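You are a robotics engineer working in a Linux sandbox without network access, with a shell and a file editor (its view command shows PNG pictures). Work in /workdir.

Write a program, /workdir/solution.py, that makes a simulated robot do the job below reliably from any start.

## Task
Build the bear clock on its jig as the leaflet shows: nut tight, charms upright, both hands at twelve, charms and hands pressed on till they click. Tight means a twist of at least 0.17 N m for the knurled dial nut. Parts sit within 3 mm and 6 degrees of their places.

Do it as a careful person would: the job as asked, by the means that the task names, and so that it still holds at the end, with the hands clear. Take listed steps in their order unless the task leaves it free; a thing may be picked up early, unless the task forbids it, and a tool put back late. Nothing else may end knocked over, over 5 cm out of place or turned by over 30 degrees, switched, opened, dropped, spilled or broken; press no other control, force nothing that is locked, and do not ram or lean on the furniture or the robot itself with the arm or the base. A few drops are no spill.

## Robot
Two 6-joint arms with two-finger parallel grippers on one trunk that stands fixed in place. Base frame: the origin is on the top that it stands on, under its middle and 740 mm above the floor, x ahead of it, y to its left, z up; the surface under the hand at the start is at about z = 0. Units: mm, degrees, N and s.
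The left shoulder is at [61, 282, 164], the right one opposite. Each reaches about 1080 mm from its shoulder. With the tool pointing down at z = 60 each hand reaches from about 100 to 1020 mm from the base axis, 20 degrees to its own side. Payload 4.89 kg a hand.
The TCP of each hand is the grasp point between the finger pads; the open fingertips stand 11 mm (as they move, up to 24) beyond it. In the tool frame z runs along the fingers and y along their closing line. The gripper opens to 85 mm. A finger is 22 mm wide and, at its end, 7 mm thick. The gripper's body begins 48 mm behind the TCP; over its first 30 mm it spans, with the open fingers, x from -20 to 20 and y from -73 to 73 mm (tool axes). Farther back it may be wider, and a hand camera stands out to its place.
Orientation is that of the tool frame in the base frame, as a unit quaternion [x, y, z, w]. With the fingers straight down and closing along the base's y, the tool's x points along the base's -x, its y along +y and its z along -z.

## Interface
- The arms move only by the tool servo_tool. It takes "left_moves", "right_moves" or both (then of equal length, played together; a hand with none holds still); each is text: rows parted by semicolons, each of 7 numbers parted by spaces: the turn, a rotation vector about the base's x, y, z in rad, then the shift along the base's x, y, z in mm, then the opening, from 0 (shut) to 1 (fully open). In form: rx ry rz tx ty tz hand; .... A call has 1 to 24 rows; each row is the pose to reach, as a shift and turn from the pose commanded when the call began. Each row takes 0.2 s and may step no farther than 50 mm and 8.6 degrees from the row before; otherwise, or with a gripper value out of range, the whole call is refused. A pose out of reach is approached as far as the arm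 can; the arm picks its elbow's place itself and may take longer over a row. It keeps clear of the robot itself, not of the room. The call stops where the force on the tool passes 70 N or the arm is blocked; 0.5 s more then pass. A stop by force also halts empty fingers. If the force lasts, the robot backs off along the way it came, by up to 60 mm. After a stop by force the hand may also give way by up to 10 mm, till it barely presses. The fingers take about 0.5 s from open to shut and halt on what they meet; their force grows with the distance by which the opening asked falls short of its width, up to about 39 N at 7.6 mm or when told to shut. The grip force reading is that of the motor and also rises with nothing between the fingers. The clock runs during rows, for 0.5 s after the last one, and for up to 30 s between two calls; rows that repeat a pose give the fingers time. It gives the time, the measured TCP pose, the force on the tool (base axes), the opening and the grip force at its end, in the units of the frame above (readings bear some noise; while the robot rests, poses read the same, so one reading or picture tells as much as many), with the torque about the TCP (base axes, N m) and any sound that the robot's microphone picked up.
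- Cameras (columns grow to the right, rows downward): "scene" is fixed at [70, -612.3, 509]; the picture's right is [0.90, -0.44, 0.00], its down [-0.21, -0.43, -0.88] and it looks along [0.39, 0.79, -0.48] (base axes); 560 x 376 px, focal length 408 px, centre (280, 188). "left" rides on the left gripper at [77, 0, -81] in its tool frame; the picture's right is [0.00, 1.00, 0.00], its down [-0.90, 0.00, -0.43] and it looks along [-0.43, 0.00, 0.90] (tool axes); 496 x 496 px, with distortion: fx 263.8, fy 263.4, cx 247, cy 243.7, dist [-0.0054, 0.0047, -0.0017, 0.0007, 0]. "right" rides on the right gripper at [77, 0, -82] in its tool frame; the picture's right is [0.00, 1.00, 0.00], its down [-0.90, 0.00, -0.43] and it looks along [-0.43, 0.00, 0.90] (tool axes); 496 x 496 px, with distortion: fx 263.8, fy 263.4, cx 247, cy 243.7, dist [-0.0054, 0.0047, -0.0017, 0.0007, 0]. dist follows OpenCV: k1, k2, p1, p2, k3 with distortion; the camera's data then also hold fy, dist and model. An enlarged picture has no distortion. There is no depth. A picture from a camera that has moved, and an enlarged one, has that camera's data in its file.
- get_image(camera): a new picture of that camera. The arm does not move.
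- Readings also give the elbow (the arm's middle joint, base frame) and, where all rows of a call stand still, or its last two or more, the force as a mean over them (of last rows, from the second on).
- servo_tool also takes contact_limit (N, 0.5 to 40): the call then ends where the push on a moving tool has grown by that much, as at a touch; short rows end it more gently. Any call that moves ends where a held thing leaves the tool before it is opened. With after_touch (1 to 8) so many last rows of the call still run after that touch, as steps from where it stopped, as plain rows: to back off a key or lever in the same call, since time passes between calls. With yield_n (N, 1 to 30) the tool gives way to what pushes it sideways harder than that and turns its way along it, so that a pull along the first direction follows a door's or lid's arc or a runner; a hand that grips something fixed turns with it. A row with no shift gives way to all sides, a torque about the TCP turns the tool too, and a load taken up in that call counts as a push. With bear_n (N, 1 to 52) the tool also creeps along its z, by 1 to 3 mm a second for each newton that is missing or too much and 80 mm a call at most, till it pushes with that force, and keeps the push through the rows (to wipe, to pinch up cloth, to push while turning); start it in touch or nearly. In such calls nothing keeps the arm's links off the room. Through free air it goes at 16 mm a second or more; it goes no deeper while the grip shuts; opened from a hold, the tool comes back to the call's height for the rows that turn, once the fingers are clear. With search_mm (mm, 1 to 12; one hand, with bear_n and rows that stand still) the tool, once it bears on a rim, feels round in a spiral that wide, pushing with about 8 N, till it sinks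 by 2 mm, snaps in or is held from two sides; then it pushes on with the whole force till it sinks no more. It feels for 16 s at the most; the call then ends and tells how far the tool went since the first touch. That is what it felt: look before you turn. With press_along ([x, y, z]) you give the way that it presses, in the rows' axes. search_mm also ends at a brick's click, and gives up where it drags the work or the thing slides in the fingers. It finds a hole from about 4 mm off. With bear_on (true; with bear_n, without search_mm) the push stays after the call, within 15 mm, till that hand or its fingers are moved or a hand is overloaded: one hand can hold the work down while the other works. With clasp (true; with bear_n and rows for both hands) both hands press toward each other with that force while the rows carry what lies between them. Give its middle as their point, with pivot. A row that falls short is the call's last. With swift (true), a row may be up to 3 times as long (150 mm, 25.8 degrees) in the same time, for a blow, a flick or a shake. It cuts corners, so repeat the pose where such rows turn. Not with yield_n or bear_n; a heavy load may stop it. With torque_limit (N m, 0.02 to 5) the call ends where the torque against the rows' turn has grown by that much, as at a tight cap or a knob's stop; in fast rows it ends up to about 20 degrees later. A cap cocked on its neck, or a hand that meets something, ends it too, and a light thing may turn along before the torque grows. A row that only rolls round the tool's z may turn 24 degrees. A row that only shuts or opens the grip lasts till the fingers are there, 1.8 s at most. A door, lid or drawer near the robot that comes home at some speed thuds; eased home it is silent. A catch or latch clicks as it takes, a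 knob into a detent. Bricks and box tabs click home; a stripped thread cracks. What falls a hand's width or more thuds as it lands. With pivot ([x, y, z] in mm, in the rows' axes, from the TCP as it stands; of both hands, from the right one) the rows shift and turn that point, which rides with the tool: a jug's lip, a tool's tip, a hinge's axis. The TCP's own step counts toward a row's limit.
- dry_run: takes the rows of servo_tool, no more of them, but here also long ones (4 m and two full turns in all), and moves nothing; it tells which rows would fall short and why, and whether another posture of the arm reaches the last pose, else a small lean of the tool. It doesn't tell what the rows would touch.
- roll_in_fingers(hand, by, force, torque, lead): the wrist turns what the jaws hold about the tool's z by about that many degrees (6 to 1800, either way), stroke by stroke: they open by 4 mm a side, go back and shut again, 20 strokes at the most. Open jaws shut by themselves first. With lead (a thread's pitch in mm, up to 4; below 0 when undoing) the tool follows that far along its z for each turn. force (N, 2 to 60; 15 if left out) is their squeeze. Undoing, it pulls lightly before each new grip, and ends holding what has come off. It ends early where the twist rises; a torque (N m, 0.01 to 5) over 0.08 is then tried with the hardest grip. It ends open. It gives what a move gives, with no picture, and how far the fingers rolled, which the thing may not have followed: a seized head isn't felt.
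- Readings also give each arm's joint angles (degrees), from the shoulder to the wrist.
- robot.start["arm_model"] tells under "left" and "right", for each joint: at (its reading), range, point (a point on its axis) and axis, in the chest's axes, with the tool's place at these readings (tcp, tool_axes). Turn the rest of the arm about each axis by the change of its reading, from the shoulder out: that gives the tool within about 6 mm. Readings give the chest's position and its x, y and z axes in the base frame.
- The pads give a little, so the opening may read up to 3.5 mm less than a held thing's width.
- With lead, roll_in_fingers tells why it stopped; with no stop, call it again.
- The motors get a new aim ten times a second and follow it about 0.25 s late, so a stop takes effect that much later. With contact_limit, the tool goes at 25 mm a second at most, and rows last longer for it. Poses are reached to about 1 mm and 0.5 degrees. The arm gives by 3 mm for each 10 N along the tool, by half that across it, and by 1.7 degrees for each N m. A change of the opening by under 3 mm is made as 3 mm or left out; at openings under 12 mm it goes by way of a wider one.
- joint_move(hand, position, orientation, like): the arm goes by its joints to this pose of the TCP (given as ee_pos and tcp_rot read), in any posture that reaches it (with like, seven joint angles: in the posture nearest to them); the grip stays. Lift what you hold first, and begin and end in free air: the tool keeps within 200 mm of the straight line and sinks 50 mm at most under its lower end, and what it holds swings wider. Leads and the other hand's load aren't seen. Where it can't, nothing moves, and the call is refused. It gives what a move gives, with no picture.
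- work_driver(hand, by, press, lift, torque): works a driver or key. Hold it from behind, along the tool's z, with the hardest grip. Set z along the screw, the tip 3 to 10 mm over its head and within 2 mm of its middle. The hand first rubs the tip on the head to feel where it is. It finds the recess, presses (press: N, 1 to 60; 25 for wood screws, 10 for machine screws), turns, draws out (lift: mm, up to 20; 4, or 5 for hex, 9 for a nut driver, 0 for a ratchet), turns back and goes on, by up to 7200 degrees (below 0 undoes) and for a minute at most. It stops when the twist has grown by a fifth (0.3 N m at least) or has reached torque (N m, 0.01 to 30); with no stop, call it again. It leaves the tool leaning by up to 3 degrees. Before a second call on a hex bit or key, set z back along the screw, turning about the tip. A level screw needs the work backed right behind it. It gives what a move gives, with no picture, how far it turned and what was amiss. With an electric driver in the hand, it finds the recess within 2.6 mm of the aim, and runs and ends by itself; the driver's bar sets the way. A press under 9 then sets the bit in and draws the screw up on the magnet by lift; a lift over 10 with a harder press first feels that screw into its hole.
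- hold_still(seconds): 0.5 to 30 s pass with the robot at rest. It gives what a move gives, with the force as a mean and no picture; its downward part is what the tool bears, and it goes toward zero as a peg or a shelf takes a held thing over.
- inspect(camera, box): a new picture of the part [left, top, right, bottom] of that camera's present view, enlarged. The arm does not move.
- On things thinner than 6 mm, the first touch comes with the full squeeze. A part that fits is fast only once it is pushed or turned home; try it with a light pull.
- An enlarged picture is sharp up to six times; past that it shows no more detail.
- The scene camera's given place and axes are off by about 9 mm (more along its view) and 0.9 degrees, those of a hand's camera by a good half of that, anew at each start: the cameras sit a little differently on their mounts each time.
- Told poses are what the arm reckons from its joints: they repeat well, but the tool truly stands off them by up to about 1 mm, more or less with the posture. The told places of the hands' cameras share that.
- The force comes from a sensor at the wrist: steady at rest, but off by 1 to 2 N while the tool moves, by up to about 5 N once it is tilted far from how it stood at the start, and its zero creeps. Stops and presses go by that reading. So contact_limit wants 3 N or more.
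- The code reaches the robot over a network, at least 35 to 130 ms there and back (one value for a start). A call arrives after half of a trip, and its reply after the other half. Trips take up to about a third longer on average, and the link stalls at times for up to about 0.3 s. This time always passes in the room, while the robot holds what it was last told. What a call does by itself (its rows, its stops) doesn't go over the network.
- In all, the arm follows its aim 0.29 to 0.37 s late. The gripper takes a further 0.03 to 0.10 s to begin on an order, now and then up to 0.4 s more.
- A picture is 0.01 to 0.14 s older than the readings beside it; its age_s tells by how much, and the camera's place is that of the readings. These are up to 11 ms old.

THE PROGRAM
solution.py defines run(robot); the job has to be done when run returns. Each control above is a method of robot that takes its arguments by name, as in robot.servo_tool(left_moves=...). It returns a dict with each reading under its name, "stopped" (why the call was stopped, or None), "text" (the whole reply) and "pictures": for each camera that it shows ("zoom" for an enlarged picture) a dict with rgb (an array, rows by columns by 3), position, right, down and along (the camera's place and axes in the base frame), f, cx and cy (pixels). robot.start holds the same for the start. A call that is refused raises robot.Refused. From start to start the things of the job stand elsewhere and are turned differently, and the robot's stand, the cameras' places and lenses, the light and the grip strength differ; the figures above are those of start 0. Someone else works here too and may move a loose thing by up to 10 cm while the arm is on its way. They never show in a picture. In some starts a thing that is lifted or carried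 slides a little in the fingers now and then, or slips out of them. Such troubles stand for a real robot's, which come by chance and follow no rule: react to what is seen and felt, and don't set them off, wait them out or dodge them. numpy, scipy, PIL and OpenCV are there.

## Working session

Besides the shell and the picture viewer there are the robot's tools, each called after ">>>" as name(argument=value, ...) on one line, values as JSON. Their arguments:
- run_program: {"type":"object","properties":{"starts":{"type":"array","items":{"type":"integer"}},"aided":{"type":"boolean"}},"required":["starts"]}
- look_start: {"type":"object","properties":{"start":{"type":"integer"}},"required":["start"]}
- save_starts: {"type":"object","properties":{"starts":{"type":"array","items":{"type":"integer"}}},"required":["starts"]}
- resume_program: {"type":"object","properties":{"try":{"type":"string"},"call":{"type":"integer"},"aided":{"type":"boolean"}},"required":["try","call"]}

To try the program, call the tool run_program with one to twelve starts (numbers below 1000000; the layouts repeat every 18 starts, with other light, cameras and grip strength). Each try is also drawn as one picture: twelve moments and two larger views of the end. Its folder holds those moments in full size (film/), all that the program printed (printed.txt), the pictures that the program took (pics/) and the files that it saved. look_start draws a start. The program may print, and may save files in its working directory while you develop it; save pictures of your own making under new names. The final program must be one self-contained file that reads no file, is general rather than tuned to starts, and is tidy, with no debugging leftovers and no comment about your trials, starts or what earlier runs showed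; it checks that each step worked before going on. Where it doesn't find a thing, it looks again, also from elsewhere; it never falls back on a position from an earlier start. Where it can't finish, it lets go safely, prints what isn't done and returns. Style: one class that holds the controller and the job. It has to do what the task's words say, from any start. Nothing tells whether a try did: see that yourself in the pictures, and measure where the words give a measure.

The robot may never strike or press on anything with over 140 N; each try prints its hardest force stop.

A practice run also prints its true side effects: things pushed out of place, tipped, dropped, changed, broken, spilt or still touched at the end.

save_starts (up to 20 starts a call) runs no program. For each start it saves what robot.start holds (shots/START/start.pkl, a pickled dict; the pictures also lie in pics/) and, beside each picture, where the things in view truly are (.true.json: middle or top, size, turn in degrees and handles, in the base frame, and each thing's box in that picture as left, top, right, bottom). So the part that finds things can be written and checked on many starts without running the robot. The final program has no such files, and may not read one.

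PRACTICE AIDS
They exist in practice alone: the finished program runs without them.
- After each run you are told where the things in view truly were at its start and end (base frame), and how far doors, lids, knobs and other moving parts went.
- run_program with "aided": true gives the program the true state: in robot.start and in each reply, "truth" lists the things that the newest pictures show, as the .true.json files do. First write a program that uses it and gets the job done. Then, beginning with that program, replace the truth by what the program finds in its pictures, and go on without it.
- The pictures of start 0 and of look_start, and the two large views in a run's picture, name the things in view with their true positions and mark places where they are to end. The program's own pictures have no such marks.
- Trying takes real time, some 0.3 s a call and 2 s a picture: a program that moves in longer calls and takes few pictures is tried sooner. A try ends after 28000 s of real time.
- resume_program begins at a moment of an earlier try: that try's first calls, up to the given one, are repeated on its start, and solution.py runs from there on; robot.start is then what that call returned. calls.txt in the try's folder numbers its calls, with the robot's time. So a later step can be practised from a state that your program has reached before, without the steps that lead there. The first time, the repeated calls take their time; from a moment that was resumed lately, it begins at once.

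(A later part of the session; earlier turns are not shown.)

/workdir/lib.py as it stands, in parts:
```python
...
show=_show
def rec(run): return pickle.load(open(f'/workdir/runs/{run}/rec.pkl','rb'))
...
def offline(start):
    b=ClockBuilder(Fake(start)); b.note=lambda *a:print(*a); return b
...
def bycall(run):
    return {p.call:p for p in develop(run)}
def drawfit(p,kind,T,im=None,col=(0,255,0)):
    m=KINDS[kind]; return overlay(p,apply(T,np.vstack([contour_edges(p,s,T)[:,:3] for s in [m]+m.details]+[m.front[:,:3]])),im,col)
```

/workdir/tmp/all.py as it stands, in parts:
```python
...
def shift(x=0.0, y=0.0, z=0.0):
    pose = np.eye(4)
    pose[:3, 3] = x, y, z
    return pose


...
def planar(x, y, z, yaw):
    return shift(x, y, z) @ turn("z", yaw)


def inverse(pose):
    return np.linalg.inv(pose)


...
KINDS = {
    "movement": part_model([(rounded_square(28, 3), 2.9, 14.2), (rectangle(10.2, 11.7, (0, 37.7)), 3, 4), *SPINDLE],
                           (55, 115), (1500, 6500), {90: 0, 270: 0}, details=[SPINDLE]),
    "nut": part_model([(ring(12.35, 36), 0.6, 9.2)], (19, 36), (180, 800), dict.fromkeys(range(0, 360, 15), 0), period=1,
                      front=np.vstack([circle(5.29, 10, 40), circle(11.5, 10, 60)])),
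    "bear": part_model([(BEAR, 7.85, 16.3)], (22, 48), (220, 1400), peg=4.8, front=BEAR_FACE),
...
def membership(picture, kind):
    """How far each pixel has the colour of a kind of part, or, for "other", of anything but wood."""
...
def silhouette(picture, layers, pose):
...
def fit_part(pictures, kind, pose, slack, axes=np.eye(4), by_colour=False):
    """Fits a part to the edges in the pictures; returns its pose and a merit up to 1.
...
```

```bash
cd /workdir && cat src/h_fit.py
```

```text
    # ------------------------------------------------------------------------ fitting small parts

    def seat_of(self, kind, offset):
        return (self.jig if kind == "movement" else self.dial) @ offset

    def sight_seat(self, hand, kind, offset, hiding):
        """Measures a seat from where the hand is, by the jig or the dial; the part itself is at hiding."""
        seat = self.seat_of(kind, offset)
        picture = self.photograph(hand, seat[:3, 3], 340)
        for name, pose in [(kind, hiding)] + [(name, self.dial @ place) for name, place in self.mounted]:
            picture.robot[cv2.dilate(silhouette(picture, KINDS[name].layers, pose), np.ones((5, 5), np.uint8)) > 0] = 1
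        base, agreement, _ = fit_pose([picture], seat @ inverse(offset), printed(JIG_EDGES if kind == "movement" else DIAL_EDGES),
                                      [5, 4, 3, 2, 1.5, 1, 0.7], slack=[3, 3, 1, 0.1, 0.1, 3])
        self.note("base", agreement, _show(base))  #dev
        if agreement < 0.4:
            return seat
        if kind != "movement":
            self.dial = planar(*base[:2, 3], DIAL_TOP, yaw_of(base))
        return base @ offset

    def hold_over(self, hand, kind, offset, held):
        """Carries a part over its seat and measures both.

        Returns how the part is held, and the tool's pose with the part seated, which is None
        where the part sits too badly in the fingers.
        """
        above = shift(z=ENTRY[kind] + 24) @ self.seat_of(kind, offset) @ inverse(held)
        measured = self.measure_held(hand, kind, held) if self.travel(hand, above) and self.holding(hand) else None
        if measured is None:
            return held, None
        seat = self.sight_seat(hand, kind, offset, self.tool(hand) @ measured)
        if KINDS[kind].period == 1:
            measured = measured @ turn("z", yaw_of(inverse(self.tool(hand) @ measured) @ seat))
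        seated = seat @ inverse(measured)
        fits = tilt_of(seated @ DOWN) < (5 if kind == "nut" else 25) and self.can_seat(hand, kind, seated, self.width(hand), -1.5)
        return measured, seated if fits else None

    def bring(self, kind, offset):
        """Fetches a part to above its seat. Returns the hand, how the part is held and the tool's pose with it seated."""
        for _ in range(12):
            seat = self.seat_of(kind, offset)
            hand, grip, straight = self.take(self.locate(kind), seat)
            if hand is None:
                continue
            if kind == "movement":
                self.room["movement"] = []
            held, seated = self.hold_over(hand, kind, offset, inverse(grip.pose)) if straight else (inverse(grip.pose), None)
            if seated is not None:
                return hand, held, seated
            self.put_aside(hand, kind, held, seat)
        raise RuntimeError("the %s cannot be brought to its place" % kind)

    def put_aside(self, hand, kind, held, seat):
        """Puts the held part down for a better grip, or looks for it if it is gone."""
        if self.holding(hand):
            measured = self.measure_held(hand, kind, held)
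            self.set_down(hand, kind, held if measured is None else measured, seat)
        else:
            self.recover(hand, kind, self.tool(hand)[:3, 3])

    def clicked(self):
        return self.heard.rfind("snap") > self.heard.rfind("pop")

    def push(self, hand, seated, force, depth):
        """Pushes down, at most by a depth past a pose, till the force is felt. Returns by how much the tool is short."""
        goal = shift(z=-depth) @ seated
        self.slide(hand, goal, step=max(1.0, apart(self.tool(hand), goal)[0] / 21), contact_limit=force)
        self.note("pushed", force, (self.tool(hand) - seated)[:3, 3], self.heard.split(), self.state["stopped"] is not None)  #dev
        return self.tool(hand)[2, 3] - seated[2, 3]

    def insert(self, hand, kind, seated, feel):
        """Lowers the held part into its seat; with feel, it feels round for the way in. Returns by how much it is short.

        A clock hand is only threaded on: once it has clicked, it cannot be set straight.
        """
        above = shift(z=ENTRY[kind] + 3) @ seated
        self.slide(hand, above)
        self.settle(hand, above)
        self.heard = ""
        force, depth = (22, 10) if kind in CHARMS else (7, 5)
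        if kind in POINTERS:
            seated, depth, feel = shift(z=2) @ seated, 1, True
        short = self.push(hand, seated, force, depth)
        if feel and short > 2.5 and not self.clicked() and self.holding(hand):
            self.follow(hand, [self.tool(hand)] * 2, bear_n=force, search_mm=3, press_along=[0, 0, -1])
            short = self.tool(hand)[2, 3] - seated[2, 3]
            self.note("SEARCHED", (self.tool(hand) - seated)[:3, 3], self.heard.split())  #dev
        if kind in CHARMS and short < 4.5 and not self.clicked():
            short = self.push(hand, seated, 32, 14)
        return 0.0 if self.clicked() else short

    def place(self, kind, offset):
        """Brings a part into its seat and lets go. Returns the hand and how it held the part, None if it did not go in."""
        hand, held, seated = self.bring(kind, offset)
        for attempt in range(3):
            short = self.insert(hand, kind, seated, attempt > 0)
            upside_down = kind == "nut" and short < -3
            if short < 2.5 and not upside_down:
                self.let_go(hand, 6)
                self.slide(hand, shift(z=STANDOFF) @ self.tool(hand), step=12)
                return hand, held
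            self.slide(hand, shift(z=ENTRY[kind] + 24) @ seated, step=10)
            held, seated = (held @ NUT_FLIP, None) if upside_down else self.hold_over(hand, kind, offset, held)
            if seated is None:
                break
        self.put_aside(hand, kind, held, self.seat_of(kind, offset))
        return hand, None

    def inspect_seat(self, hand, kind, offset):
        """From above a seat: its pose and that of the part in it, which is None if none is seen."""
        model = KINDS[kind]
        seat = self.sight_seat(hand, kind, offset, self.seat_of(kind, offset))
        picture = self.photograph(hand, apply(seat, model.centre), model.length[1] + 30)
        best = None, 0.4
        for yaw in sorted(range(-63, 64, 7), key=abs)[:None if kind in POINTERS else 9]:
            if best[1] < 0.65:
                found = fit_part([picture], kind, seat @ turn("z", yaw), (0.15, 0.15, 2, 0.05, 0.05, 6))
                best = max(best, found, key=lambda one: one[1])
        self.note("seated", kind, best[1], best[0] is not None and _show(inverse(seat) @ best[0]))  #dev
        return seat, best[0]

    def turn_home(self, hand, pose, seat, held, width):
        """Takes a seated part again and turns it upright."""
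        start = planar(*seat[:2, 3], pose[2, 3], yaw_of(pose)) @ inverse(held)
        self.opening[hand] = width + 6
        self.slide(hand, start @ shift(z=-STANDOFF), rest=3)
        if self.close_on(hand, start, width):
            self.slide(hand, planar(*seat[:2, 3], pose[2, 3], yaw_of(seat)) @ inverse(held), rest=2)
            self.let_go(hand, 6)
            self.slide(hand, shift(z=STANDOFF) @ self.tool(hand), step=12)

    def press_on(self, hand, kind, seat):
        """Presses on the top of a part with the fingertips."""
        above, opening = self.tool(hand), self.opening[hand]
        touching = planar(*apply(seat, [0, 0, KINDS[kind].layers[0][2] + 0.5 + fingertip(0)]), yaw_of(above @ DOWN)) @ DOWN
        self.set_opening(hand, 9 if kind == "hour hand" else 6)
        self.slide(hand, shift(z=12) @ touching, rest=1)
        self.settle(hand, shift(z=12) @ touching, 0.7)
        self.push(hand, touching, 38, 15)
        self.slide(hand, above, step=12)
        self.set_opening(hand, opening)

    def retouch(self, hand, kind, offset, held):
        """Turns and presses a seated part till a picture shows that it sits right. Tells whether it does."""
        width, before, overshoot, presses = self.opening[hand] - 6, 0.0, 0.0, 0
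        for attempt in range(12):
            if kind in POINTERS:
                self.set_opening(hand, FULL_OPENING)
            seat, pose = self.inspect_seat(hand, kind, offset)
            if pose is None and not self.clicked():
                return False
            error = np.eye(4) if pose is None else inverse(seat) @ pose
            wrong = wrap(yaw_of(error), KINDS[kind].period)
            if abs(wrong) > min(5, (2 if kind in POINTERS and not self.clicked() else 3.5) + attempt / 3):
                self.note("TURN HOME")  #dev
                before, overshoot = wrong, overshoot + 3 if abs(wrong - before) < 2 else 1.0
                self.turn_home(hand, pose, seat @ turn("z", -np.sign(wrong) * overshoot), held, width)
            elif kind in CLICKING and not self.clicked() and (presses < 2 or error[2, 3] > 0.8):
                self.note("PRESS ON")  #dev
                presses += 1
                self.press_on(hand, kind, seat)
            else:
                return True
        return False

    def fit(self, kind, offset):
        """Mounts a part and returns the hand that did."""
        for _ in range(5):
            hand, held = self.place(kind, offset)
            if held is not None:
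                if self.retouch(hand, kind, offset, held):
                    return hand
                if self.clicked():
                    break
                self.recover(hand, kind, self.seat_of(kind, offset)[:3, 3])
        raise RuntimeError("the %s does not sit right in its place" % kind)
```

```bash
cd /workdir && python3 v.py 043_start124 394 395 403 404 444 445 455 467 469; cat v.py
```

```text
"v.py run call... : sheet of the program's pictures"
from lib import *
P={p.call:p for p in pics(sys.argv[1])}
ims=[bgr(P[int(c)]) for c in sys.argv[2:]]
sheet(ims,'tmp/a.png',min(len(ims),4),360)
```

View /workdir/tmp/a.png

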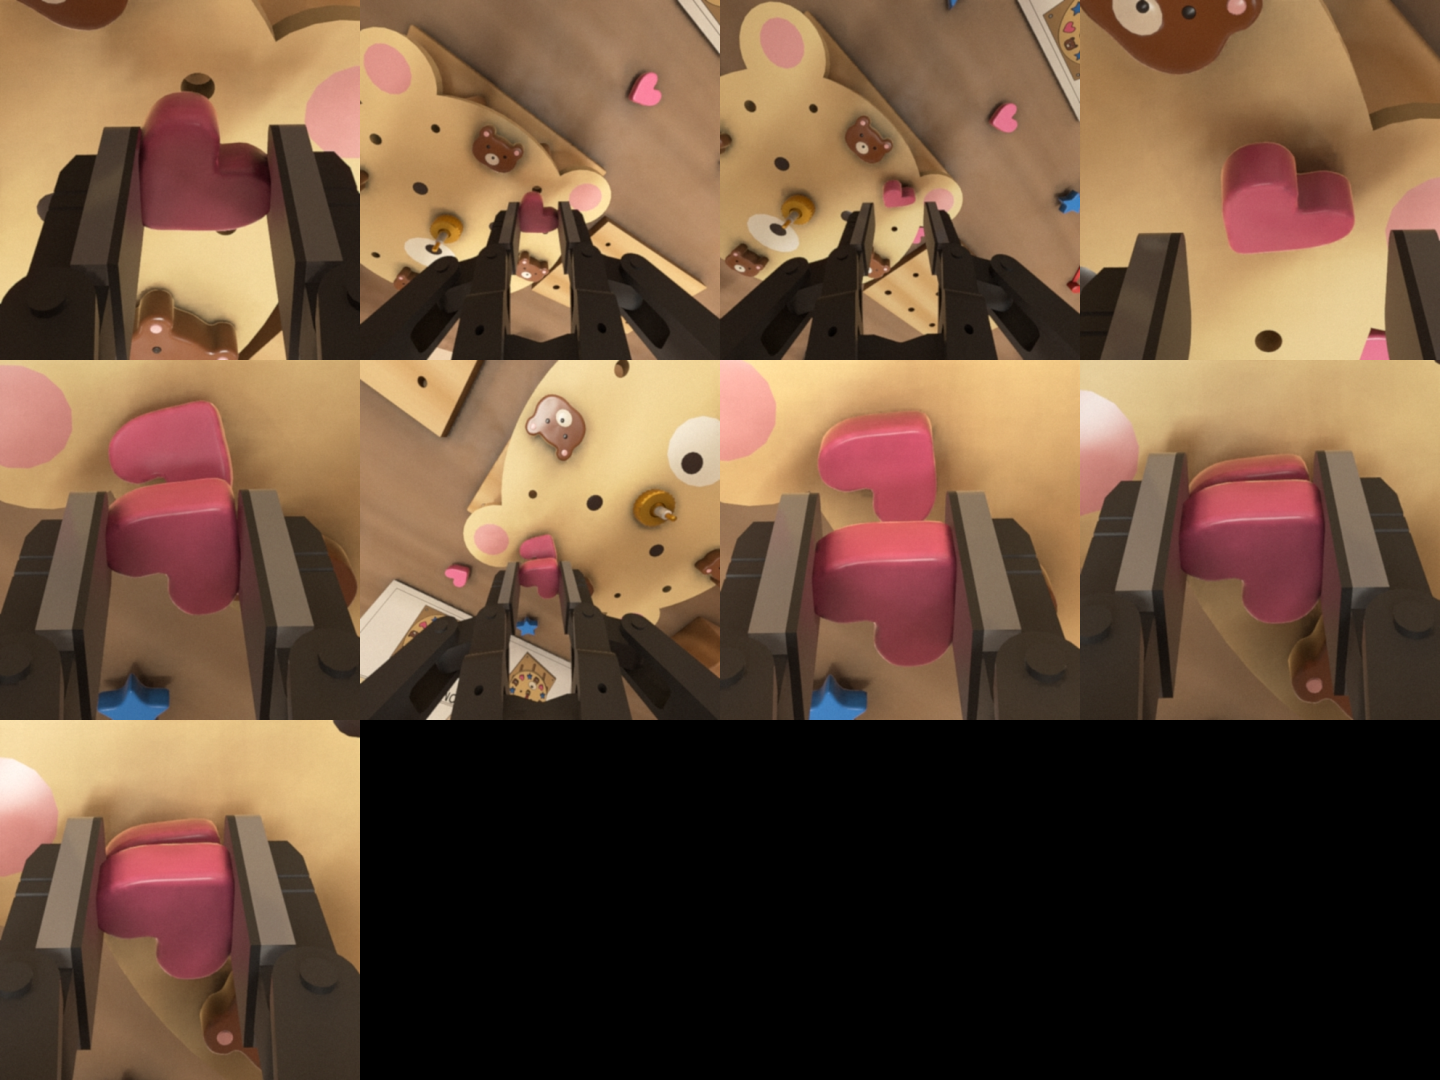

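```bash
cd /workdir && cat src/f_parts.py; grep -n "def fit_part" -B1 -A32 src/c_vision.py
```

```text
    # ------------------------------------------------------------------------ finding parts

    def landing(self, picture, pixel, kind):
        """Where a part seen at the pixel would lie, or None if the line of sight meets no place for one."""
        line = on_plane(picture, pixel, np.arange(min(280, picture.camera[2, 3]), -3, -2)[:, None])
        first = {name: min(np.argmax(np.r_[distance_to(body, line) < 0, True]) for body in group)
                 for name, group in self.room.items() if name not in ("clutter", "unexplored", "movement") and group}
        support = min(first, key=first.get)
        place = line[max(0, first[support] - 6)]
        taken = [((self.dial @ offset)[:3, 3], 19 if name == kind else 10 * (kind not in POINTERS)) for name, offset in self.mounted]
        if support == "dial":
            taken += [(spot, 19) for spot in apply(self.dial, lifted(EARS * 1.05, 10))]
        if (support in ("leaflet", "mast", "walls") or place[0] < -30 or any(np.linalg.norm((place - spot)[:2]) < radius for spot, radius in taken)
                or any(distance_to(body, place) < 0 for body in PEDESTALS + self.room["unexplored"][::3] * ("leaflet" in self.room))):
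            return None
        return place

    def sightings(self, picture, kind):
        """The patches in a picture that may be parts of the kind, each with its place."""
        found, model = [], KINDS[kind]
        depth = np.linalg.norm(on_plane(picture, [PICTURE / 2] * 2, 10) - picture.camera[:3, 3])
        for outline in blobs(picture, kind, depth):
            middle, sides, _ = cv2.minAreaRect(outline)
            place = self.landing(picture, middle, kind)
            if place is not None:
                sight = place - picture.camera[:3, 3]
                scale = sight @ picture.camera[:3, 2] / picture.focal
                area = cv2.contourArea(outline) * scale ** 2 * (unit(sight) @ picture.camera[:3, 2])
                if model.length[0] < max(sides) * scale < model.length[1] and model.area[0] < area < model.area[1]:
                    found.append(Record(place=place, outline=outline))
        return found

    def gather_hints(self, pictures):
        """Notes where parts seem to lie."""
        for picture, kind in product(pictures, self.hints):
            for seen in self.sightings(picture, kind):
                known = [hint for hint in self.hints[kind] if np.linalg.norm((hint.place - seen.place)[:2]) < 25]
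                if known:
                    known[0].votes += 1
                else:
                    self.hints[kind].append(Record(place=seen.place, votes=1))
        self.room["movement"] = [column(shift(*hint.place[:2]), 52, 0, 56) for hint in self.hints.get("movement", ())]

    def forget(self, kind, place):
        self.hints[kind] = [hint for hint in self.hints[kind] if np.linalg.norm((hint.place - place)[:2]) > 25]

    def floating(self, kind, pose):
        """How far a part in this pose is above its support. A peg may stick in a hole of a board."""
        bodies = self.obstacles(("clutter", "unexplored", "movement", "walls", "mast"))
        whole, body = (min(distance_to(body, apply(pose, points)).min() for body in bodies)
                       for points in (KINDS[kind].hull, KINDS[kind].corners))
        return body - 0.35 if whole < -4 and tilt_of(pose) < 12 and pose[2, 3] > 4 else whole

    def unrest(self, kind, pose):
        return max(0.0, abs(self.floating(kind, pose)) - 1.5)

    def recognise(self, kind, pictures, views, near):
        """The pose of the part whose patches the views show, and a merit up to 1."""
        poses, misses = guess_poses(views, kind, near)
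        likely = np.argsort(misses + 0.15 * (1 - poses[:, 2, 2]))[:120]
        likely = likely[np.argsort([misses[index] + 0.06 * self.unrest(kind, poses[index]) for index in likely])]
        upright = np.argsort(misses + 100 * (poses[:, 2, 2] < 0.99))[:4 if KINDS[kind].period > 1 else 1]
        tried, best = [], (None, 0.0)
        for guess in poses[np.r_[upright, likely]]:
            if len(tried) < 16 and best[1] < 0.75 and all(apart(guess, other)[1] > 20 for other in tried):
                pose, merit = fit_part(pictures, kind, guess, (50, 50, 50, 8, 8, 40), by_colour=True)
                merit -= 0.03 * self.unrest(kind, pose) + 0.1 * (tilt_of(pose) > 110)
                tried.append(guess)
                best = max(best, (pose, merit), key=lambda found: found[1])
        self.tried = len(tried)  #dev
        if best[1] > 0.3 and tilt_of(best[0]) < 6:
            level = fit_part(pictures, kind, planar(*best[0][:3, 3], yaw_of(best[0])), (3, 3, 3, 0.01, 0.01, 5))
            return level if level[1] > best[1] - 0.08 else best
        return best

    def examine(self, hand, kind, place):
        """Looks closely at a place from up to three sides. Returns the part there, or None, and the number of looks."""
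        pictures, views = [], []
        for slant in (32, 32, 20):
            picture = self.look(hand, place, 160 + KINDS[kind].length[1], 90 + KINDS[kind].length[1], slant, pictures)
            if picture is None:
                break
            pictures.append(picture)
            seen = sorted(self.sightings(picture, kind), key=lambda patch: np.linalg.norm(patch.place - place))
            if seen and np.linalg.norm(seen[0].place - place) < (25 if views else 50):
                views.append((picture, seen[0].outline))
                place = seen[0].place
            if len(pictures) > 1:
                pose, merit = self.recognise(kind, pictures, views, place) if views else (None, 0.0)
                self.note("examined", kind, place, len(views), merit, pose is not None and (_show(pose), round(self.floating(kind, pose), 1)))  #dev
                if merit > (0.6 if len(pictures) == 2 else 0.45):
                    if kind == "nut" and pose[:3, 2] @ self.nut_face < 0:
                        pose = pose @ NUT_FLIP
                    if kind == "movement":
                        pose = best_quarter(pictures, pose, HANGER_EDGES)
                    gap = self.floating(kind, pose)
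                    return Record(kind=kind, pose=shift(z=-gap * (gap < 2.5)) @ pose, pictures=pictures), len(pictures)
                if merit < 0.2:
                    break
        if pictures:
            self.gather_hints([self.photograph(hand, place, 480)])
        return None, len(pictures)

    def awkwardness(self, hand, place):
        """A cost for working at a place with a hand: close to its base, far out, or after a change of arms."""
        distance = np.linalg.norm((place - SHOULDER[hand])[..., :2], axis=-1)
        return 5 * ramp(distance, 270, 170) + 4 * ramp(distance, 850, 920) + 1.5 * (hand != self.active)

    def identify(self, kind, hint):
        """The part that a hint points to, or None; the hint is used up."""
        self.forget(kind, hint.place)
        for hand in sorted(self.calibrated, key=lambda hand: self.awkwardness(hand, hint.place)):
            part, looks = self.examine(hand, kind, hint.place)
            if part:
                self.forget(kind, part.pose[:3, 3])
                part.relayed = hint.votes >= RELAYED
            if part or looks > 1:
                return part
        return None

    def locate(self, kind):
        """Finds a loose part of the kind, searching the bench again when the hints run out."""
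        for slant in (None, 34, 12, 45):
            if slant:
                self.gather_hints(self.overview(slant))
            tried = [np.full(3, np.inf)]
            while True:
                hints = [hint for hint in self.hints[kind] if np.linalg.norm(tried - hint.place, axis=1).min() > 20]
                if not hints:
                    break
                hint = max(hints, key=lambda hint: 25 * hint.votes - np.linalg.norm(hint.place - self.jig[:3, 3]))
                tried.append(hint.place)
                part = self.identify(kind, hint)
                if part:
                    return part
        raise RuntimeError("no loose %s is to be seen" % kind)
308-
309:def fit_part(pictures, kind, pose, slack, axes=np.eye(4), by_colour=False):
310-    """Fits a part to the edges in the pictures; returns its pose and a merit up to 1.
311-
312-    slack tells how far it may be off, along and about the axes. by_colour first draws a rough pose
313-    on to the patch of the part's colour, and counts the colour in the merit.
314-    """
315-    model, centring = KINDS[kind], shift(*KINDS[kind].middle)
316-    centring[:3, :3] = pose[:3, :3].T @ axes[:3, :3]
317-    back = inverse(centring)
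318-
319-    def centred(edges):
320-        return np.c_[apply(back, edges[:, :3]), edges[:, 3:] @ centring[:3, :3]]
321-
322-    def coloured(picture, now):
323-        if kind not in picture.fields:
324-            picture.fields[kind] = cv2.GaussianBlur(membership(picture, kind), (0, 0), 1.2)
325-        return picture.fields[kind], centred(contour_edges(picture, model, now @ back))
326-
327-    def sharp(picture, now):
328-        facing = apply(inverse(now @ back), picture.camera[:3, 3])[2] > model.middle[2]
329-        edges = [contour_edges(picture, shape, now @ back) for shape in [model] + model.details * int(facing)]
330-        return picture.smooth, centred(np.vstack(edges + [model.front if facing else model.back]))
331-
332-    now = pose @ centring
333-    if by_colour:
334-        now = fit_pose(pictures, now, coloured, (4, 2.5, 1.5), slack=np.divide(slack, [1, 1, 1, 20, 20, 1]))[0]
335-    now, merit, _ = fit_pose(pictures, now, sharp, (3.0, 2.0, 1.5, 0.9, 0.6, 0.4)[by_colour:], slack=slack)
336-    if by_colour:
337-        shown = np.concatenate([picture.fields[kind][silhouette(picture, model.layers, now @ back) > 0] for picture in pictures])
338-        merit *= ramp(shown.sum() / max(1, len(shown)), 0.1, 0.45)
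339-    return now @ back, merit
340-
341-
```

```bash
cd /workdir && cat src/g_grasp.py
```

```text
    # ------------------------------------------------------------------------ picking up and putting down

    def gripper_gaps(self, tools, opening, bodies):
        """For each tool pose, how far the gripper stays from the bodies."""
        local = gripper_spheres(opening)
        centres = apply_each(tools, local[:, :3])
        near = [body for body in bodies if distance_to(body, tools[:, :3, 3]).min() < 190]
        return np.min([(distance_to(body, centres) - local[:, 3] - 4 * (local[:, 3] > 10)).min(1) for body in near], 0)

    def reachable(self, hand, tools, opening, bodies, margin=0.7, load=NO_LOAD):
        return self.clearance(hand, joints_for(hand, tools), bodies, opening, load).min() > margin

    def round_part(self, part):
        """The obstacles that count while a loose part is being taken."""
        others = [hint.place for group in self.hints.values() for hint in group]
        return (self.obstacles(["clutter"] + ["movement"] * (part.kind == "movement"))
                + [column(shift(*place), 17, -10, 9) for place in others if 60 < np.linalg.norm(place - part.pose[:3, 3]) < 200])

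    def round_seat(self, kind):
        """The obstacles that count while a part is being seated."""
        return self.obstacles(["clutter", "spindle", "movement"] + ["jig"] * (kind == "movement"))

    def can_seat(self, hand, kind, seated, width, margin):
        return (self.reachable(hand, [seated, shift(z=50) @ seated], width + 5, self.round_seat(kind), margin)
                and self.reachable(hand, shift(z=-15) @ seated, width, []))

    def crowd(self, part):
        """Points round a part at which all its pictures show some other thing."""
        steps = np.arange(-54, 55, 3.0)
        points = apply(part.pose, KINDS[part.kind].middle) + np.array(list(product(steps, steps, (-8, -3, 2, 7))))
        points = points[points[:, 2] > 1]
        for picture in part.pictures:
            own = cv2.dilate(silhouette(picture, KINDS[part.kind].layers, part.pose), np.ones((15, 15), np.uint8)) > 0
            if len(points):
                points = points[sample(membership(picture, "other") * ~own * (1 - picture.robot), project(picture, points)) > 0.6]
        return points

    def grip_costs(self, part, tools, widths):
        """What it costs to take a part with the tool in each pose: for leaning, for neighbours and for earlier failures."""
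        costs, crowd = np.degrees(np.arccos(np.clip(-tools[:, 2, 2], -1, 1))) / 25, self.crowd(part)
        for index, (tool, width) in enumerate(zip(tools, widths)):
            x, y, z = apply(inverse(tool), crowd).T
            costs[index] += min(40, ((np.abs(x) < 13) & (np.abs(y) < (width + PLAY) / 2 + 9) & (z < fingertip(width) + 1)).sum()) / 4
        for failed in self.failed_grips:
            costs += 3 * (np.linalg.norm(tools[:, :3, 3] - failed[:3, 3], axis=1) < 25) * (np.abs(tools[:, :3, 1] @ failed[:3, 1]) > 0.95)
        return costs

    def grip_choices(self, part, seat):
        """Clear ways to take a part, the best first: (hand, grip, whether it can go straight to its seat)."""
        grips = [grip for grip in KINDS[part.kind].grips if (part.pose @ grip.pose)[2, 2] < -0.3]
        yield from self.clear_grips(part, seat, grips)
        for roll in (14, 26):
            yield from self.clear_grips(part, seat, [askew(grip, side * roll) for grip in grips if grip.plain for side in (1, -1)])

    def clear_grips(self, part, seat, grips):
        local = np.array([grip.approach for grip in grips])
        widths, pitches, plain, costs = np.array([(grip.width, grip.pitch, grip.plain, grip.cost) for grip in grips]).T
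        tools, place = part.pose @ local, part.pose[:3, 3]
        bodies = self.round_part(part)
        usable, direct = np.ones(len(grips), bool), (plain > 0) & (np.abs(pitches) <= 10 * (part.kind in CLICKING))
        for width in np.unique(widths.round()):
            group = widths.round() == width
            usable[group] = np.minimum(*(self.gripper_gaps(tools[group], width + extra, bodies) for extra in (0, PLAY))) > 0.9
            group &= usable & direct
            if group.any():
                direct[group] = self.gripper_gaps(seat @ local[group], width + 5, self.round_seat(part.kind)) > 0.9
        costs[usable] += self.grip_costs(part, tools[usable], widths[usable])
        costs += np.maximum(pitches / 25, -pitches / 12)
        choices = []
        for hand in self.calibrated:
            at_part, at_seat = joints_for(hand, tools)[:, 5], joints_for(hand, seat @ local)[:, 5]
            fetching = costs + self.awkwardness(hand, place) + np.abs(at_part - self.joints(hand)[5]) / 300
            seating = fetching + self.awkwardness(hand, seat[:3, 3]) + np.abs(at_seat - at_part) / 300 + np.abs(pitches) / 10
            choices += [(fetching[index] + 7.5, index, hand, False) for index in np.flatnonzero(usable & np.isfinite(fetching))]
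            choices += [(seating[index] - part.relayed * 20, index, hand, True) for index in np.flatnonzero(usable & direct & np.isfinite(seating))]
        for cost, index, hand, straight in sorted(choices):
            tool, width = tools[index], widths[index]
            way = [tool, tool @ shift(z=-20), tool @ shift(z=-STANDOFF), shift(z=12) @ tool @ shift(z=-STANDOFF)]
            if self.reachable(hand, way, width + PLAY, bodies) and (not straight or self.can_seat(hand, part.kind, seat @ local[index], width, 0.7)):
                self.note("grip", hand, straight, "cost", cost, "dir", round(yaw_of(local[index] @ DOWN)), "pitch", pitches[index], "own", grips[index].cost)  #dev
                yield hand, grips[index], straight

    def approach(self, part, seat):
        """Goes to the stand-off of the best grip that an arm gets to. Returns that choice, or three times None."""
        balked = []
        for hand, grip, straight in self.grip_choices(part, seat):
            standoff = part.pose @ grip.approach @ shift(z=-STANDOFF)
            if not any(hand == other and apart(standoff, pose)[1] < 25 for other, pose in balked):
                self.set_opening(hand, grip.width + PLAY)
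                if self.travel(hand, standoff, ["movement"] * (part.kind == "movement")) and self.attainable(hand, [part.pose @ grip.approach]):
                    return hand, grip, straight
                balked.append((hand, standoff))
            if len(balked) > 6:
                break
        return None, None, None

    def holding(self, hand):
        return self.width(hand) > 6 and self.opening[hand] == 0

    def let_go(self, hand, play=7.0):
        self.set_opening(hand, self.width(hand) + play)
        self.load[hand] = NO_LOAD

    def lower_till_borne(self, hand):
        """Lowers what the hand holds till something bears it."""
        if self.holding(hand):
            now = self.tool(hand)
            self.slide(hand, shift(z=fingertip(0) - now[2, 3]) @ now, step=4, contact_limit=4)

    def close_on(self, hand, goal, width):
        """Feels forward to a pose and shuts the fingers. Tells whether they hold something of the width."""
        opening = self.opening[hand]
        self.slide(hand, goal @ shift(z=-20))
        self.slide(hand, goal, step=4, rest=1, contact_limit=6)
        self.note("down", (self.tool(hand) - goal)[:3, 3], self.state["stopped"] is not None)  #dev
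        if apart(self.tool(hand), goal)[0] < 2.5:
            self.set_opening(hand, 0)
            self.note("shut", self.width(hand), width)  #dev
            if abs(self.width(hand) - width) < 4:
                return True
            self.set_opening(hand, opening)
        self.failed_grips.append(goal)
        self.slide(hand, goal @ shift(z=-STANDOFF), step=15)
        return False

    def pick(self, hand, part, grip):
        """From the stand-off, checks that the part is still there and lifts it. Tells whether it is held.

        A part that is hidden or glares from here is taken once a second look has found it unmoved.
        """
        model = KINDS[part.kind]
        picture = self.photograph(hand, apply(part.pose, model.centre), model.length[1] + 45)
        pose, merit = fit_part([picture], part.kind, part.pose, (4, 4, 0.02, 0.02, 0.02, 3))
        self.note("standoff", merit, _show(pose), (pose - part.pose)[:3, 3])  #dev
        if merit < 0.4:
            pose = part.pose
            self.unconfirmed.append(pose[:3, 3])
            if (np.linalg.norm(self.unconfirmed - pose[:3, 3], axis=1) < 3).sum() < 2:
                return False
        if not self.close_on(hand, pose @ grip.approach, grip.width):
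            return False
        self.follow(hand, [shift(z=rise) @ pose @ grip.approach @ shift(z=-back) for rise, back in ((4, 0), (12, 0), (12, 18), (12, STANDOFF))])
        self.load[hand] = spheres_at(apply(inverse(grip.pose), model.hull[::len(model.hull) // 24]), 3)
        return self.holding(hand)

    def take(self, part, seat):
        """Picks a part up: returns the hand, the grip and whether it suits the seat. If that fails, looks again and returns three times None."""
        hand, grip, straight = self.approach(part, seat)
        if hand is None:
            self.note("NO GRIP", part.kind, _show(part.pose))  #dev
            self.nudge(part)
        elif self.pick(hand, part, grip):
            return hand, grip, straight
        self.recover(self.active, part.kind, part.pose[:3, 3])
        return None, None, None

    def ways_out(self, start, bodies):
        """The level directions in which a part can slide from a point, those that lead to most room first."""
        ways = lifted(ring(1, 24), 0)
        tracks = start + np.arange(0, NUDGE + 1, 10)[:, None, None] * ways
        below, above = (np.min([distance_to(body, tracks + [0, 0, rise]) for body in bodies[1:] + PEDESTALS], 0) for rise in (0, 62))
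        out = np.min([np.linalg.norm((tracks - shoulder)[..., :2], axis=2) for shoulder in SHOULDER.values()], 0)
        merit = np.minimum(below, 30) + np.minimum(above, 40) + np.minimum(out, 300)
        good = (below.min(0) > np.clip(below[0] - 2, 0, 16)) & (merit[-1] > merit[0] - 1)
        return ways[good][np.argsort(self.random.uniform(0, 8, 24)[good] - merit[-1, good])]

    def nudges(self, part):
        """Clear ways to push a part toward more room with the shut fingers: the hand and the tool's poses."""
        hull, middle = apply(part.pose, KINDS[part.kind].hull), apply(part.pose, KINDS[part.kind].middle) * [1, 1, 0]
        bodies, spheres, bottom, top = self.round_part(part), gripper_spheres(0), hull[:, 2].min(), hull[:, 2].max()
        tools = np.array([turn("z", bearing) @ turn("y", lean) @ turn("z", spin) @ DOWN @ shift(z=-fingertip(0))
                          for lean, bearing, spin in product(range(8, 70, 12), range(0, 360, 20), range(0, 360, 45))])
        centres = apply_each(tools, spheres[:, :3])
        for way, height in product(self.ways_out(middle + [0, 0, bottom + 3], bodies), (bottom + 3, top - 7)):
            lift = height - centres[:, spheres[:, 3] == 0, 2].min(1)
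            low = centres[..., 2] - spheres[:, 3] + lift[:, None] < top
            back = np.where(low, centres @ way + spheres[:, 3], -np.inf).max(1) - ((hull - middle) @ way).min() + 2
            starts = tools.copy()
            starts[:, :3, 3] += middle + np.outer(lift, [0, 0, 1]) - np.outer(back, way)
            strokes = np.stack([starts @ shift(z=-STANDOFF), starts, shift(*way * NUDGE) @ starts], 1)
            clear = np.min([self.gripper_gaps(strokes[:, index], 0, bodies) for index in range(3)], 0) > 0.9
            for stroke, hand in product(strokes[clear][np.argsort(back[clear])], self.calibrated):
                if self.reachable(hand, stroke, 0, bodies):
                    yield hand, stroke
                    break

    def nudge(self, part):
        """Pushes a part that no grip reaches out of its corner."""
        for _, (hand, (standoff, start, end)) in zip(range(6), self.nudges(part)):
            self.note("NUDGE", hand, _show(start @ DOWN), (end - start)[:3, 3])  #dev
            self.set_opening(hand, 2)
            if self.travel(hand, standoff) and self.attainable(hand, [start, between(start, end, 0.5)]):
                if not self.slide(hand, start, step=4, rest=1, contact_limit=5):
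                    self.slide(hand, end, step=4, contact_limit=6)
                self.slide(hand, self.tool(hand) @ shift(z=-STANDOFF), step=15)
                self.set_opening(hand, 25)
                return

    def measure_held(self, hand, kind, held):
        """How a part sits in the fingers, starting from how it is thought to; None if it cannot be told."""
        model = KINDS[kind]
        picture = self.photograph(hand, apply(self.tool(hand) @ held, model.centre), model.length[1] + 25)
        tool, pads = self.tool(hand), shift(z=fingertip(self.width(hand)) - 3)
        best = fit_part([picture], kind, tool @ held, (2, 2, 2, 0.03, 0.03, 5), tool)
        first = best[1]  #dev
        for x, z, pitch, yaw in product((0, -4, 4), (0, 4), (0, -15, 15), (0, -8, 8, -15, 15) if kind in POINTERS else [0]):
            if best[1] < 0.7 or (x, z, pitch) == (0, 0, 0):
                guess = tool @ shift(x, 0, z) @ pads @ turn("y", pitch) @ inverse(pads) @ held @ turn("z", yaw)
                pose, merit = fit_part([picture], kind, guess, (3, 3, 3, 0.5, 5, 10), tool)
                slid = np.linalg.norm(apply(pose - tool @ held, model.middle))
                best = max(best, (pose, merit - 0.04 - 0.012 * slid), key=lambda found: found[1])
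        self.note("held", first, best[1], apply(inverse(tool) @ best[0], model.middle) - apply(held, model.middle), np.degrees(rotation_between(held, inverse(tool) @ best[0])))  #dev
        return inverse(tool) @ best[0] if best[1] > 0.35 else None

    def free_spots(self, seat):
        """Places on the bare table from which a hand can take a part to the seat, the best first."""
        hand = min(self.calibrated, key=lambda hand: self.awkwardness(hand, seat[:3, 3]) - 1.4 * (hand != self.active))
        spots = np.array([(x, self.jig[1, 3] - SIDE[self.main] * y, 0) for x in range(180, 601, 20) for y in range(-60, 501, 20)], float)
        spots = spots[np.abs(np.linalg.norm(spots - SHOULDER[hand], axis=1) - 570) < 240]
        room = np.min([distance_to(body, spots + [0, 0, 5]) for body in self.obstacles(("table", "clutter")) + PEDESTALS], 0)
        for group in self.hints.values():
            for hint in group:
                room = np.minimum(room, np.linalg.norm(spots - hint.place, axis=1) - 35)
        bare = np.zeros(len(spots))
        around = spots[:, None] + lifted(np.vstack([ring(12, 6), ring(26, 12), ring(40, 18)]), 0)
        for picture in self.bench:
            table = (np.hypot(picture.colours[..., 0], picture.colours[..., 1]) < 0.12) * (1 - picture.robot)
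            bare = np.maximum(bare, sample(table.astype(np.float32), project(picture, around)).mean(1))
        merit = np.minimum(room, 70) + 300 * bare - np.linalg.norm(spots - seat[:3, 3], axis=1) / 20 + self.random.uniform(0, 10, len(spots))
        return spots[room > 20][np.argsort(-merit[room > 20])]

    def set_down(self, hand, kind, held, seat):
        """Puts the held part on a free spot, as nearly face up as the gripper allows."""
        model, opening, bodies = KINDS[kind], self.width(hand) + 7, self.obstacles(("clutter",))
        face, spheres, spots = held[:3, 2], gripper_spheres(opening), self.free_spots(seat)
        by_faces = int(abs(face[1]) > 0.7)
        wanted = np.degrees(np.arctan2(face[by_faces], -face[2]))
        spots = spots[np.linalg.norm(spots - SHOULDER[hand], axis=1) < 900][:40]
        for short, spot, yaw in product((0, 20, 40, 50, 60, 80, 100, 110, 120), spots, self.random.permutation(12) * 30):
            tool = turn("z", yaw) @ turn("yx"[by_faces], wanted - np.sign(wanted) * min(short, abs(wanted))) @ DOWN
            if short == 0:
                tool = twist([0, 0, 0, *np.degrees(np.cross(tool[:3, :3] @ face, [0, 0, 1]))]) @ tool
            lowest = apply(tool @ held, model.hull)[:, 2].min()
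            drop = max(0.0, lowest + 1 - (apply(tool, spheres[:, :3])[:, 2] - 1.2 * spheres[:, 3]).min())
            tool = shift(*(spot - apply(tool @ held, model.middle))[:2], drop - lowest) @ tool
            way = [shift(z=45) @ tool, tool, shift(z=8) @ tool @ shift(z=-STANDOFF)]
            if drop < 1.5 + min(short, 60) / 5 and self.reachable(hand, way, opening, bodies, 0.5) and self.travel(hand, way[0]):
                self.note("set down", spot, "short", short, "lean", wanted, "drop", drop)  #dev
                self.slide(hand, shift(z=6) @ tool)
                self.slide(hand, shift(z=-3 * (drop == 0)) @ tool, step=1.2, contact_limit=3.5)
                self.let_go(hand)
                self.slide(hand, way[2], step=15)
                self.hints[kind].append(Record(place=spot + [0, 0, 10], votes=RELAYED))
                self.nut_face = tool[:3, :3] @ face if kind == "nut" else self.nut_face
                return
            if not self.holding(hand):
                return self.recover(hand, kind, self.tool(hand)[:3, 3])
        raise RuntimeError("there is no room to put the %s down" % kind)

    def recover(self, hand, kind, place):
        """After a part was missed or lost: looks afresh round the place where it was."""
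        self.note("RECOVER", kind, place, self.state["stopped"])  #dev
        self.load[hand] = NO_LOAD
        if self.opening[hand] == 0:
            self.set_opening(hand, 25)
        self.forget(kind, place)
        self.gather_hints(self.look_round(hand, [*place[:2], 10], 360, 480, [25, 25]))
```

```bash
cd /workdir && export OMP_NUM_THREADS=1; grep -nE "^ *(39[0-9]|40[0-9]|45[0-9]|46[0-9]) " runs/043_start124/log.txt | grep -E "base" | cut -c1-120; cat > t_x.py <<'E'
from lib import *
P=bycall('043_start124'); p=P[404]
line=[l for l in open('runs/043_start124/log.txt') if l.split()[:1]==['403'] and 'base' in l][0]
import re
v=[float(x) for x in re.findall(r'-?\d+\.\d+',line.split('(')[1])]
dial=planar(v[0],v[1],v[2],v[3]); seat=dial@planar(*(86*np.array([np.sin(np.radians(30)),np.cos(np.radians(30))])),0,0)
print(show(seat))
b=offline(rec('043_start124')['start'])
R=[]
for z in (0,2,4,6,7.5):
  for yaw in (0,-10,10):
    pose,m=fit_part([p],'heart',seat@planar(0,0,z,yaw),(1,1,2,5,5,6),by_colour=True); R.append((m,pose))
    print(z,yaw,round(m,2),show(inverse(seat)@pose))
print('cover',membership(p,'heart')[silhouette(p,KINDS['heart'].layers,seat)>0].mean())
cv2.imwrite('tmp/a.png',drawfit(p,'heart',seat,drawfit(p,'heart',max(R,key=lambda r:r[0])[1]),(255,255,0)))
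E
python3 t_x.py; grep -n "def look" -A32 src/d_motion.py src/e_survey.py | cut -d- -f3- | head -90; cat src/j_job.py
```

```text
109: 395  728.4 base 0.87 (304.9 259.4 71.6 yaw -88.7 tilt 0.0)
112: 403  743.2 base 0.89 (305.6 259.8 71.6 yaw -88.5 tilt 0.0)
131: 456  811.7 base 0.53 (306.2 262.2 73.3 yaw -90.6 tilt 0.0)
135: 468  832.0 base 0.26 (309.4 265.5 71.1 yaw -92.2 tilt 0.0)
(381.2 218.8 71.6 yaw -88.5 tilt 0.0)
0 0 0.52 (3.0 -2.6 -6.3 yaw 3.1 tilt 1.6)
0 -10 0.49 (2.8 -2.5 -5.7 yaw 2.7 tilt 1.4)
0 10 0.51 (3.1 -2.5 -6.0 yaw 2.7 tilt 1.8)
2 0 0.57 (2.9 -2.5 -6.2 yaw 2.9 tilt 1.9)
2 -10 0.49 (2.8 -2.5 -5.9 yaw 2.9 tilt 1.2)
2 10 0.52 (2.6 -2.2 -5.3 yaw 2.5 tilt 0.6)
4 0 0.5 (2.6 -2.4 -5.4 yaw 2.5 tilt 1.3)
4 -10 0.52 (3.0 -2.6 -5.9 yaw 3.0 tilt 2.0)
4 10 0.55 (2.8 -2.5 -6.0 yaw 3.0 tilt 1.3)
6 0 0.5 (2.4 -2.2 -5.3 yaw 1.9 tilt 1.1)
6 -10 0.52 (2.4 -2.2 -4.9 yaw 1.7 tilt 1.5)
6 10 0.57 (2.5 -2.3 -5.1 yaw 2.2 tilt 1.7)
7.5 0 0.5 (1.9 -1.9 -4.5 yaw 1.0 tilt 1.2)
7.5 -10 0.5 (2.2 -2.1 -4.7 yaw 1.5 tilt 1.3)
7.5 10 0.47 (1.8 -1.9 -4.6 yaw 1.5 tilt 1.6)
cover 0.76805264
src/d_motion.py:266:    def look(self, hand, target, distance, span, slant=25, unlike=()):
        """Moves the hand to see the target and returns a picture, or None where it cannot."""
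        target = np.array(target, float)
        for _, pose in zip(range(3), self.viewpoints(hand, target, distance, span, slant, unlike)):
            if self.travel(hand, pose):
                return self.photograph(hand, target, span)
        return None

src/d_motion.py:274:    def look_round(self, hand, target, distance, span, slants):
        """Pictures of the target from several sides."""
        pictures = []
        for slant in slants:
            pictures += filter(None, [self.look(hand, target, distance, span, slant, pictures)])
        return pictures

    # ------------------------------------------------------------------------ the job

    def hemmed_in(self, place):
        """Whether the clock will be in the way of taking a part: on the jig, between it and an arm, or behind it."""
        offset = place - self.jig[:3, 3]
        near_arm = min(np.linalg.norm((place - shoulder)[:2]) for shoulder in SHOULDER.values()) < 240
        return np.linalg.norm(offset[:2]) < (170 if near_arm else 118) or SIDE[self.main] * offset[1] > 90

    def make_room(self):
        """Moves parts to free spots while they can still be reached."""
        for kind in ("nut", *CLICKING) * 2:
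            for hint in [hint for hint in self.hints[kind] if 1 < hint.votes and self.hemmed_in(hint.place)]:
                part = self.identify(kind, hint)
                self.note("MAKE ROOM", kind, hint.place, part is not None)  #dev
                hand, grip, _ = self.take(part, self.jig @ shift(z=DIAL_TOP)) if part else (None, None, None)
                if hand:
                    self.put_aside(hand, kind, inverse(grip.pose), self.jig)

    def mount_movement(self):
        self.fit("movement", shift(z=NEST_FLOOR))
        del self.hints["movement"]
        self.room["movement"] = []
        self.room["spindle"] = [column(self.jig, 6, 0, NEST_FLOOR + 53), solid(self.jig, 28, 28, 0, NEST_FLOOR + 16)]

    def mount_nut(self):
        """Sets the nut on the thread and runs it down till it is tight on the dial."""
        hand = self.fit("nut", shift(z=THREAD))
        yaw, proud, tight = yaw_of(self.tool(hand) @ DOWN), THREAD, False
        for _ in range(10):
            tool = planar(*self.dial[:2, 3], DIAL_TOP + max(3.5, proud + 2.2) + fingertip(25), yaw) @ DOWN
            self.set_opening(hand, 38)
            self.slide(hand, tool, step=8, contact_limit=8)
            self.settle(hand, tool)
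            reply = self.command("roll_in_fingers", hand=hand, by=-360 if tight else 720, force=15, torque=NUT_TORQUE, lead=1 - 2 * tight)
            self.note("rolled", self.tool(hand)[:3, 3], reply.get("fingers rolled"), reply["stopped"])  #dev
            self.opening[hand] = self.width(hand)
            tight, proud = "torque asked" in str(reply["stopped"]) and not tight, proud - 2
            if tight:
                self.slide(hand, shift(z=STANDOFF) @ tool, step=12)
                _, pose = self.inspect_seat(hand, "nut", np.eye(4))
                proud = THREAD if pose is None else pose[2, 3] - DIAL_TOP
                if proud < 2:
                    self.mounted.append(("nut", np.eye(4)))
                    self.room["mounted"].append(column(self.dial, 12.5, 0, 10))
                    del self.hints["nut"]
                    return
        raise RuntimeError("the nut does not come tight")

    def mount_part(self, kind, offset):
        self.fit(kind, offset)
        self.mounted.append((kind, offset))
        pose, (outline, _, top) = self.dial @ offset, KINDS[kind].layers[0]
        self.room["mounted"].append(column(pose, np.linalg.norm(outline, axis=1).max(), 0, top))

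    def steps(self):
        yield "movement", self.mount_movement
        yield "dial", self.mount_dial
        yield "nut", self.mount_nut
        for first, kind in enumerate(CHARMS):
            for hour in range(first, 12, 3):
                yield "%s at %d" % (kind, hour or 12), partial(self.mount_part, kind, shift(*hour_mark(hour), -7.5))
        yield "hour hand", partial(self.mount_part, "hour hand", shift(z=11.7))
        yield "minute hand", partial(self.mount_part, "minute hand", shift(z=21.5))

    def clear_away(self):
        """Lets go of whatever a hand still holds, and takes the hands away from the work."""
        hand = self.active
        if self.holding(hand):
            self.lower_till_borne(hand)
            self.let_go(hand)
            self.retreat(hand)
        self.park(hand)

    def build(self):
        """Does the job step by step and prints how it went."""
        steps = list(self.steps())
        if self.done: steps = steps[len(self.done):]  #dev
        try:
            if self.jig is None: self.survey()  #dev
            self.survey()  #final
            while steps:
                self.snap(steps[0][0]); self.tag = steps[0][0]  #dev
                steps[0][1]()
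                self.done.append(steps[0][0])  #dev
                steps.pop(0)
            print("The clock is built.")
        except (RuntimeError, self.robot.Refused) as trouble:
            print("Stopped, as %s. Not done: %s." % (trouble, ", ".join(name for name, _ in steps)))
        try:
            self.clear_away()
        except (RuntimeError, self.robot.Refused) as trouble:
            print("The hand stays where it is, as %s." % trouble)


def run(robot):
    ClockBuilder(robot).build()
```

```bash
cd /workdir && export OMP_NUM_THREADS=1; cat >> t_x.py <<'E'
print()
seat=seat@shift(z=-7.5); R=[]
for z in (0,2,4,6,7.5):
    for yaw in (0,):
      pose,m=fit_part([p],'heart',seat@planar(0,0,z,yaw),(.15,.15,2,.05,.05,6)); a=(m,show(inverse(seat)@pose))
      pose,m=fit_part([p],'heart',seat@planar(0,0,z,yaw),(.5,.5,2,8,8,6)); R.append((m,pose))
      print(z,yaw,round(a[0],2),a[1],round(m,2),show(inverse(seat)@pose))
cv2.imwrite('tmp/a.png',cv2.resize(drawfit(p,'heart',max(R,key=lambda r:r[0])[1]),None,fx=1.5,fy=1.5))
E
python3 t_x.py | tail -6
```

```text
0 0 0.28 (0.1 0.1 1.5 yaw -4.8 tilt 0.0) 0.31 (-1.5 1.0 -1.1 yaw -5.8 tilt 8.4)
2 0 0.31 (0.1 0.0 5.8 yaw -5.6 tilt 0.0) 0.42 (1.4 -1.8 5.0 yaw -1.4 tilt 6.8)
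4 0 0.33 (0.1 0.0 6.8 yaw -5.7 tilt 0.0) 0.44 (0.5 -1.0 5.8 yaw -1.2 tilt 2.9)
6 0 0.35 (0.1 0.0 6.5 yaw -5.5 tilt 0.0) 0.43 (-0.3 -0.3 6.3 yaw -1.2 tilt 5.7)
7.5 0 0.39 (0.1 0.1 7.1 yaw -5.4 tilt 0.0) 0.44 (0.6 -1.0 6.3 yaw -1.0 tilt 2.5)
```

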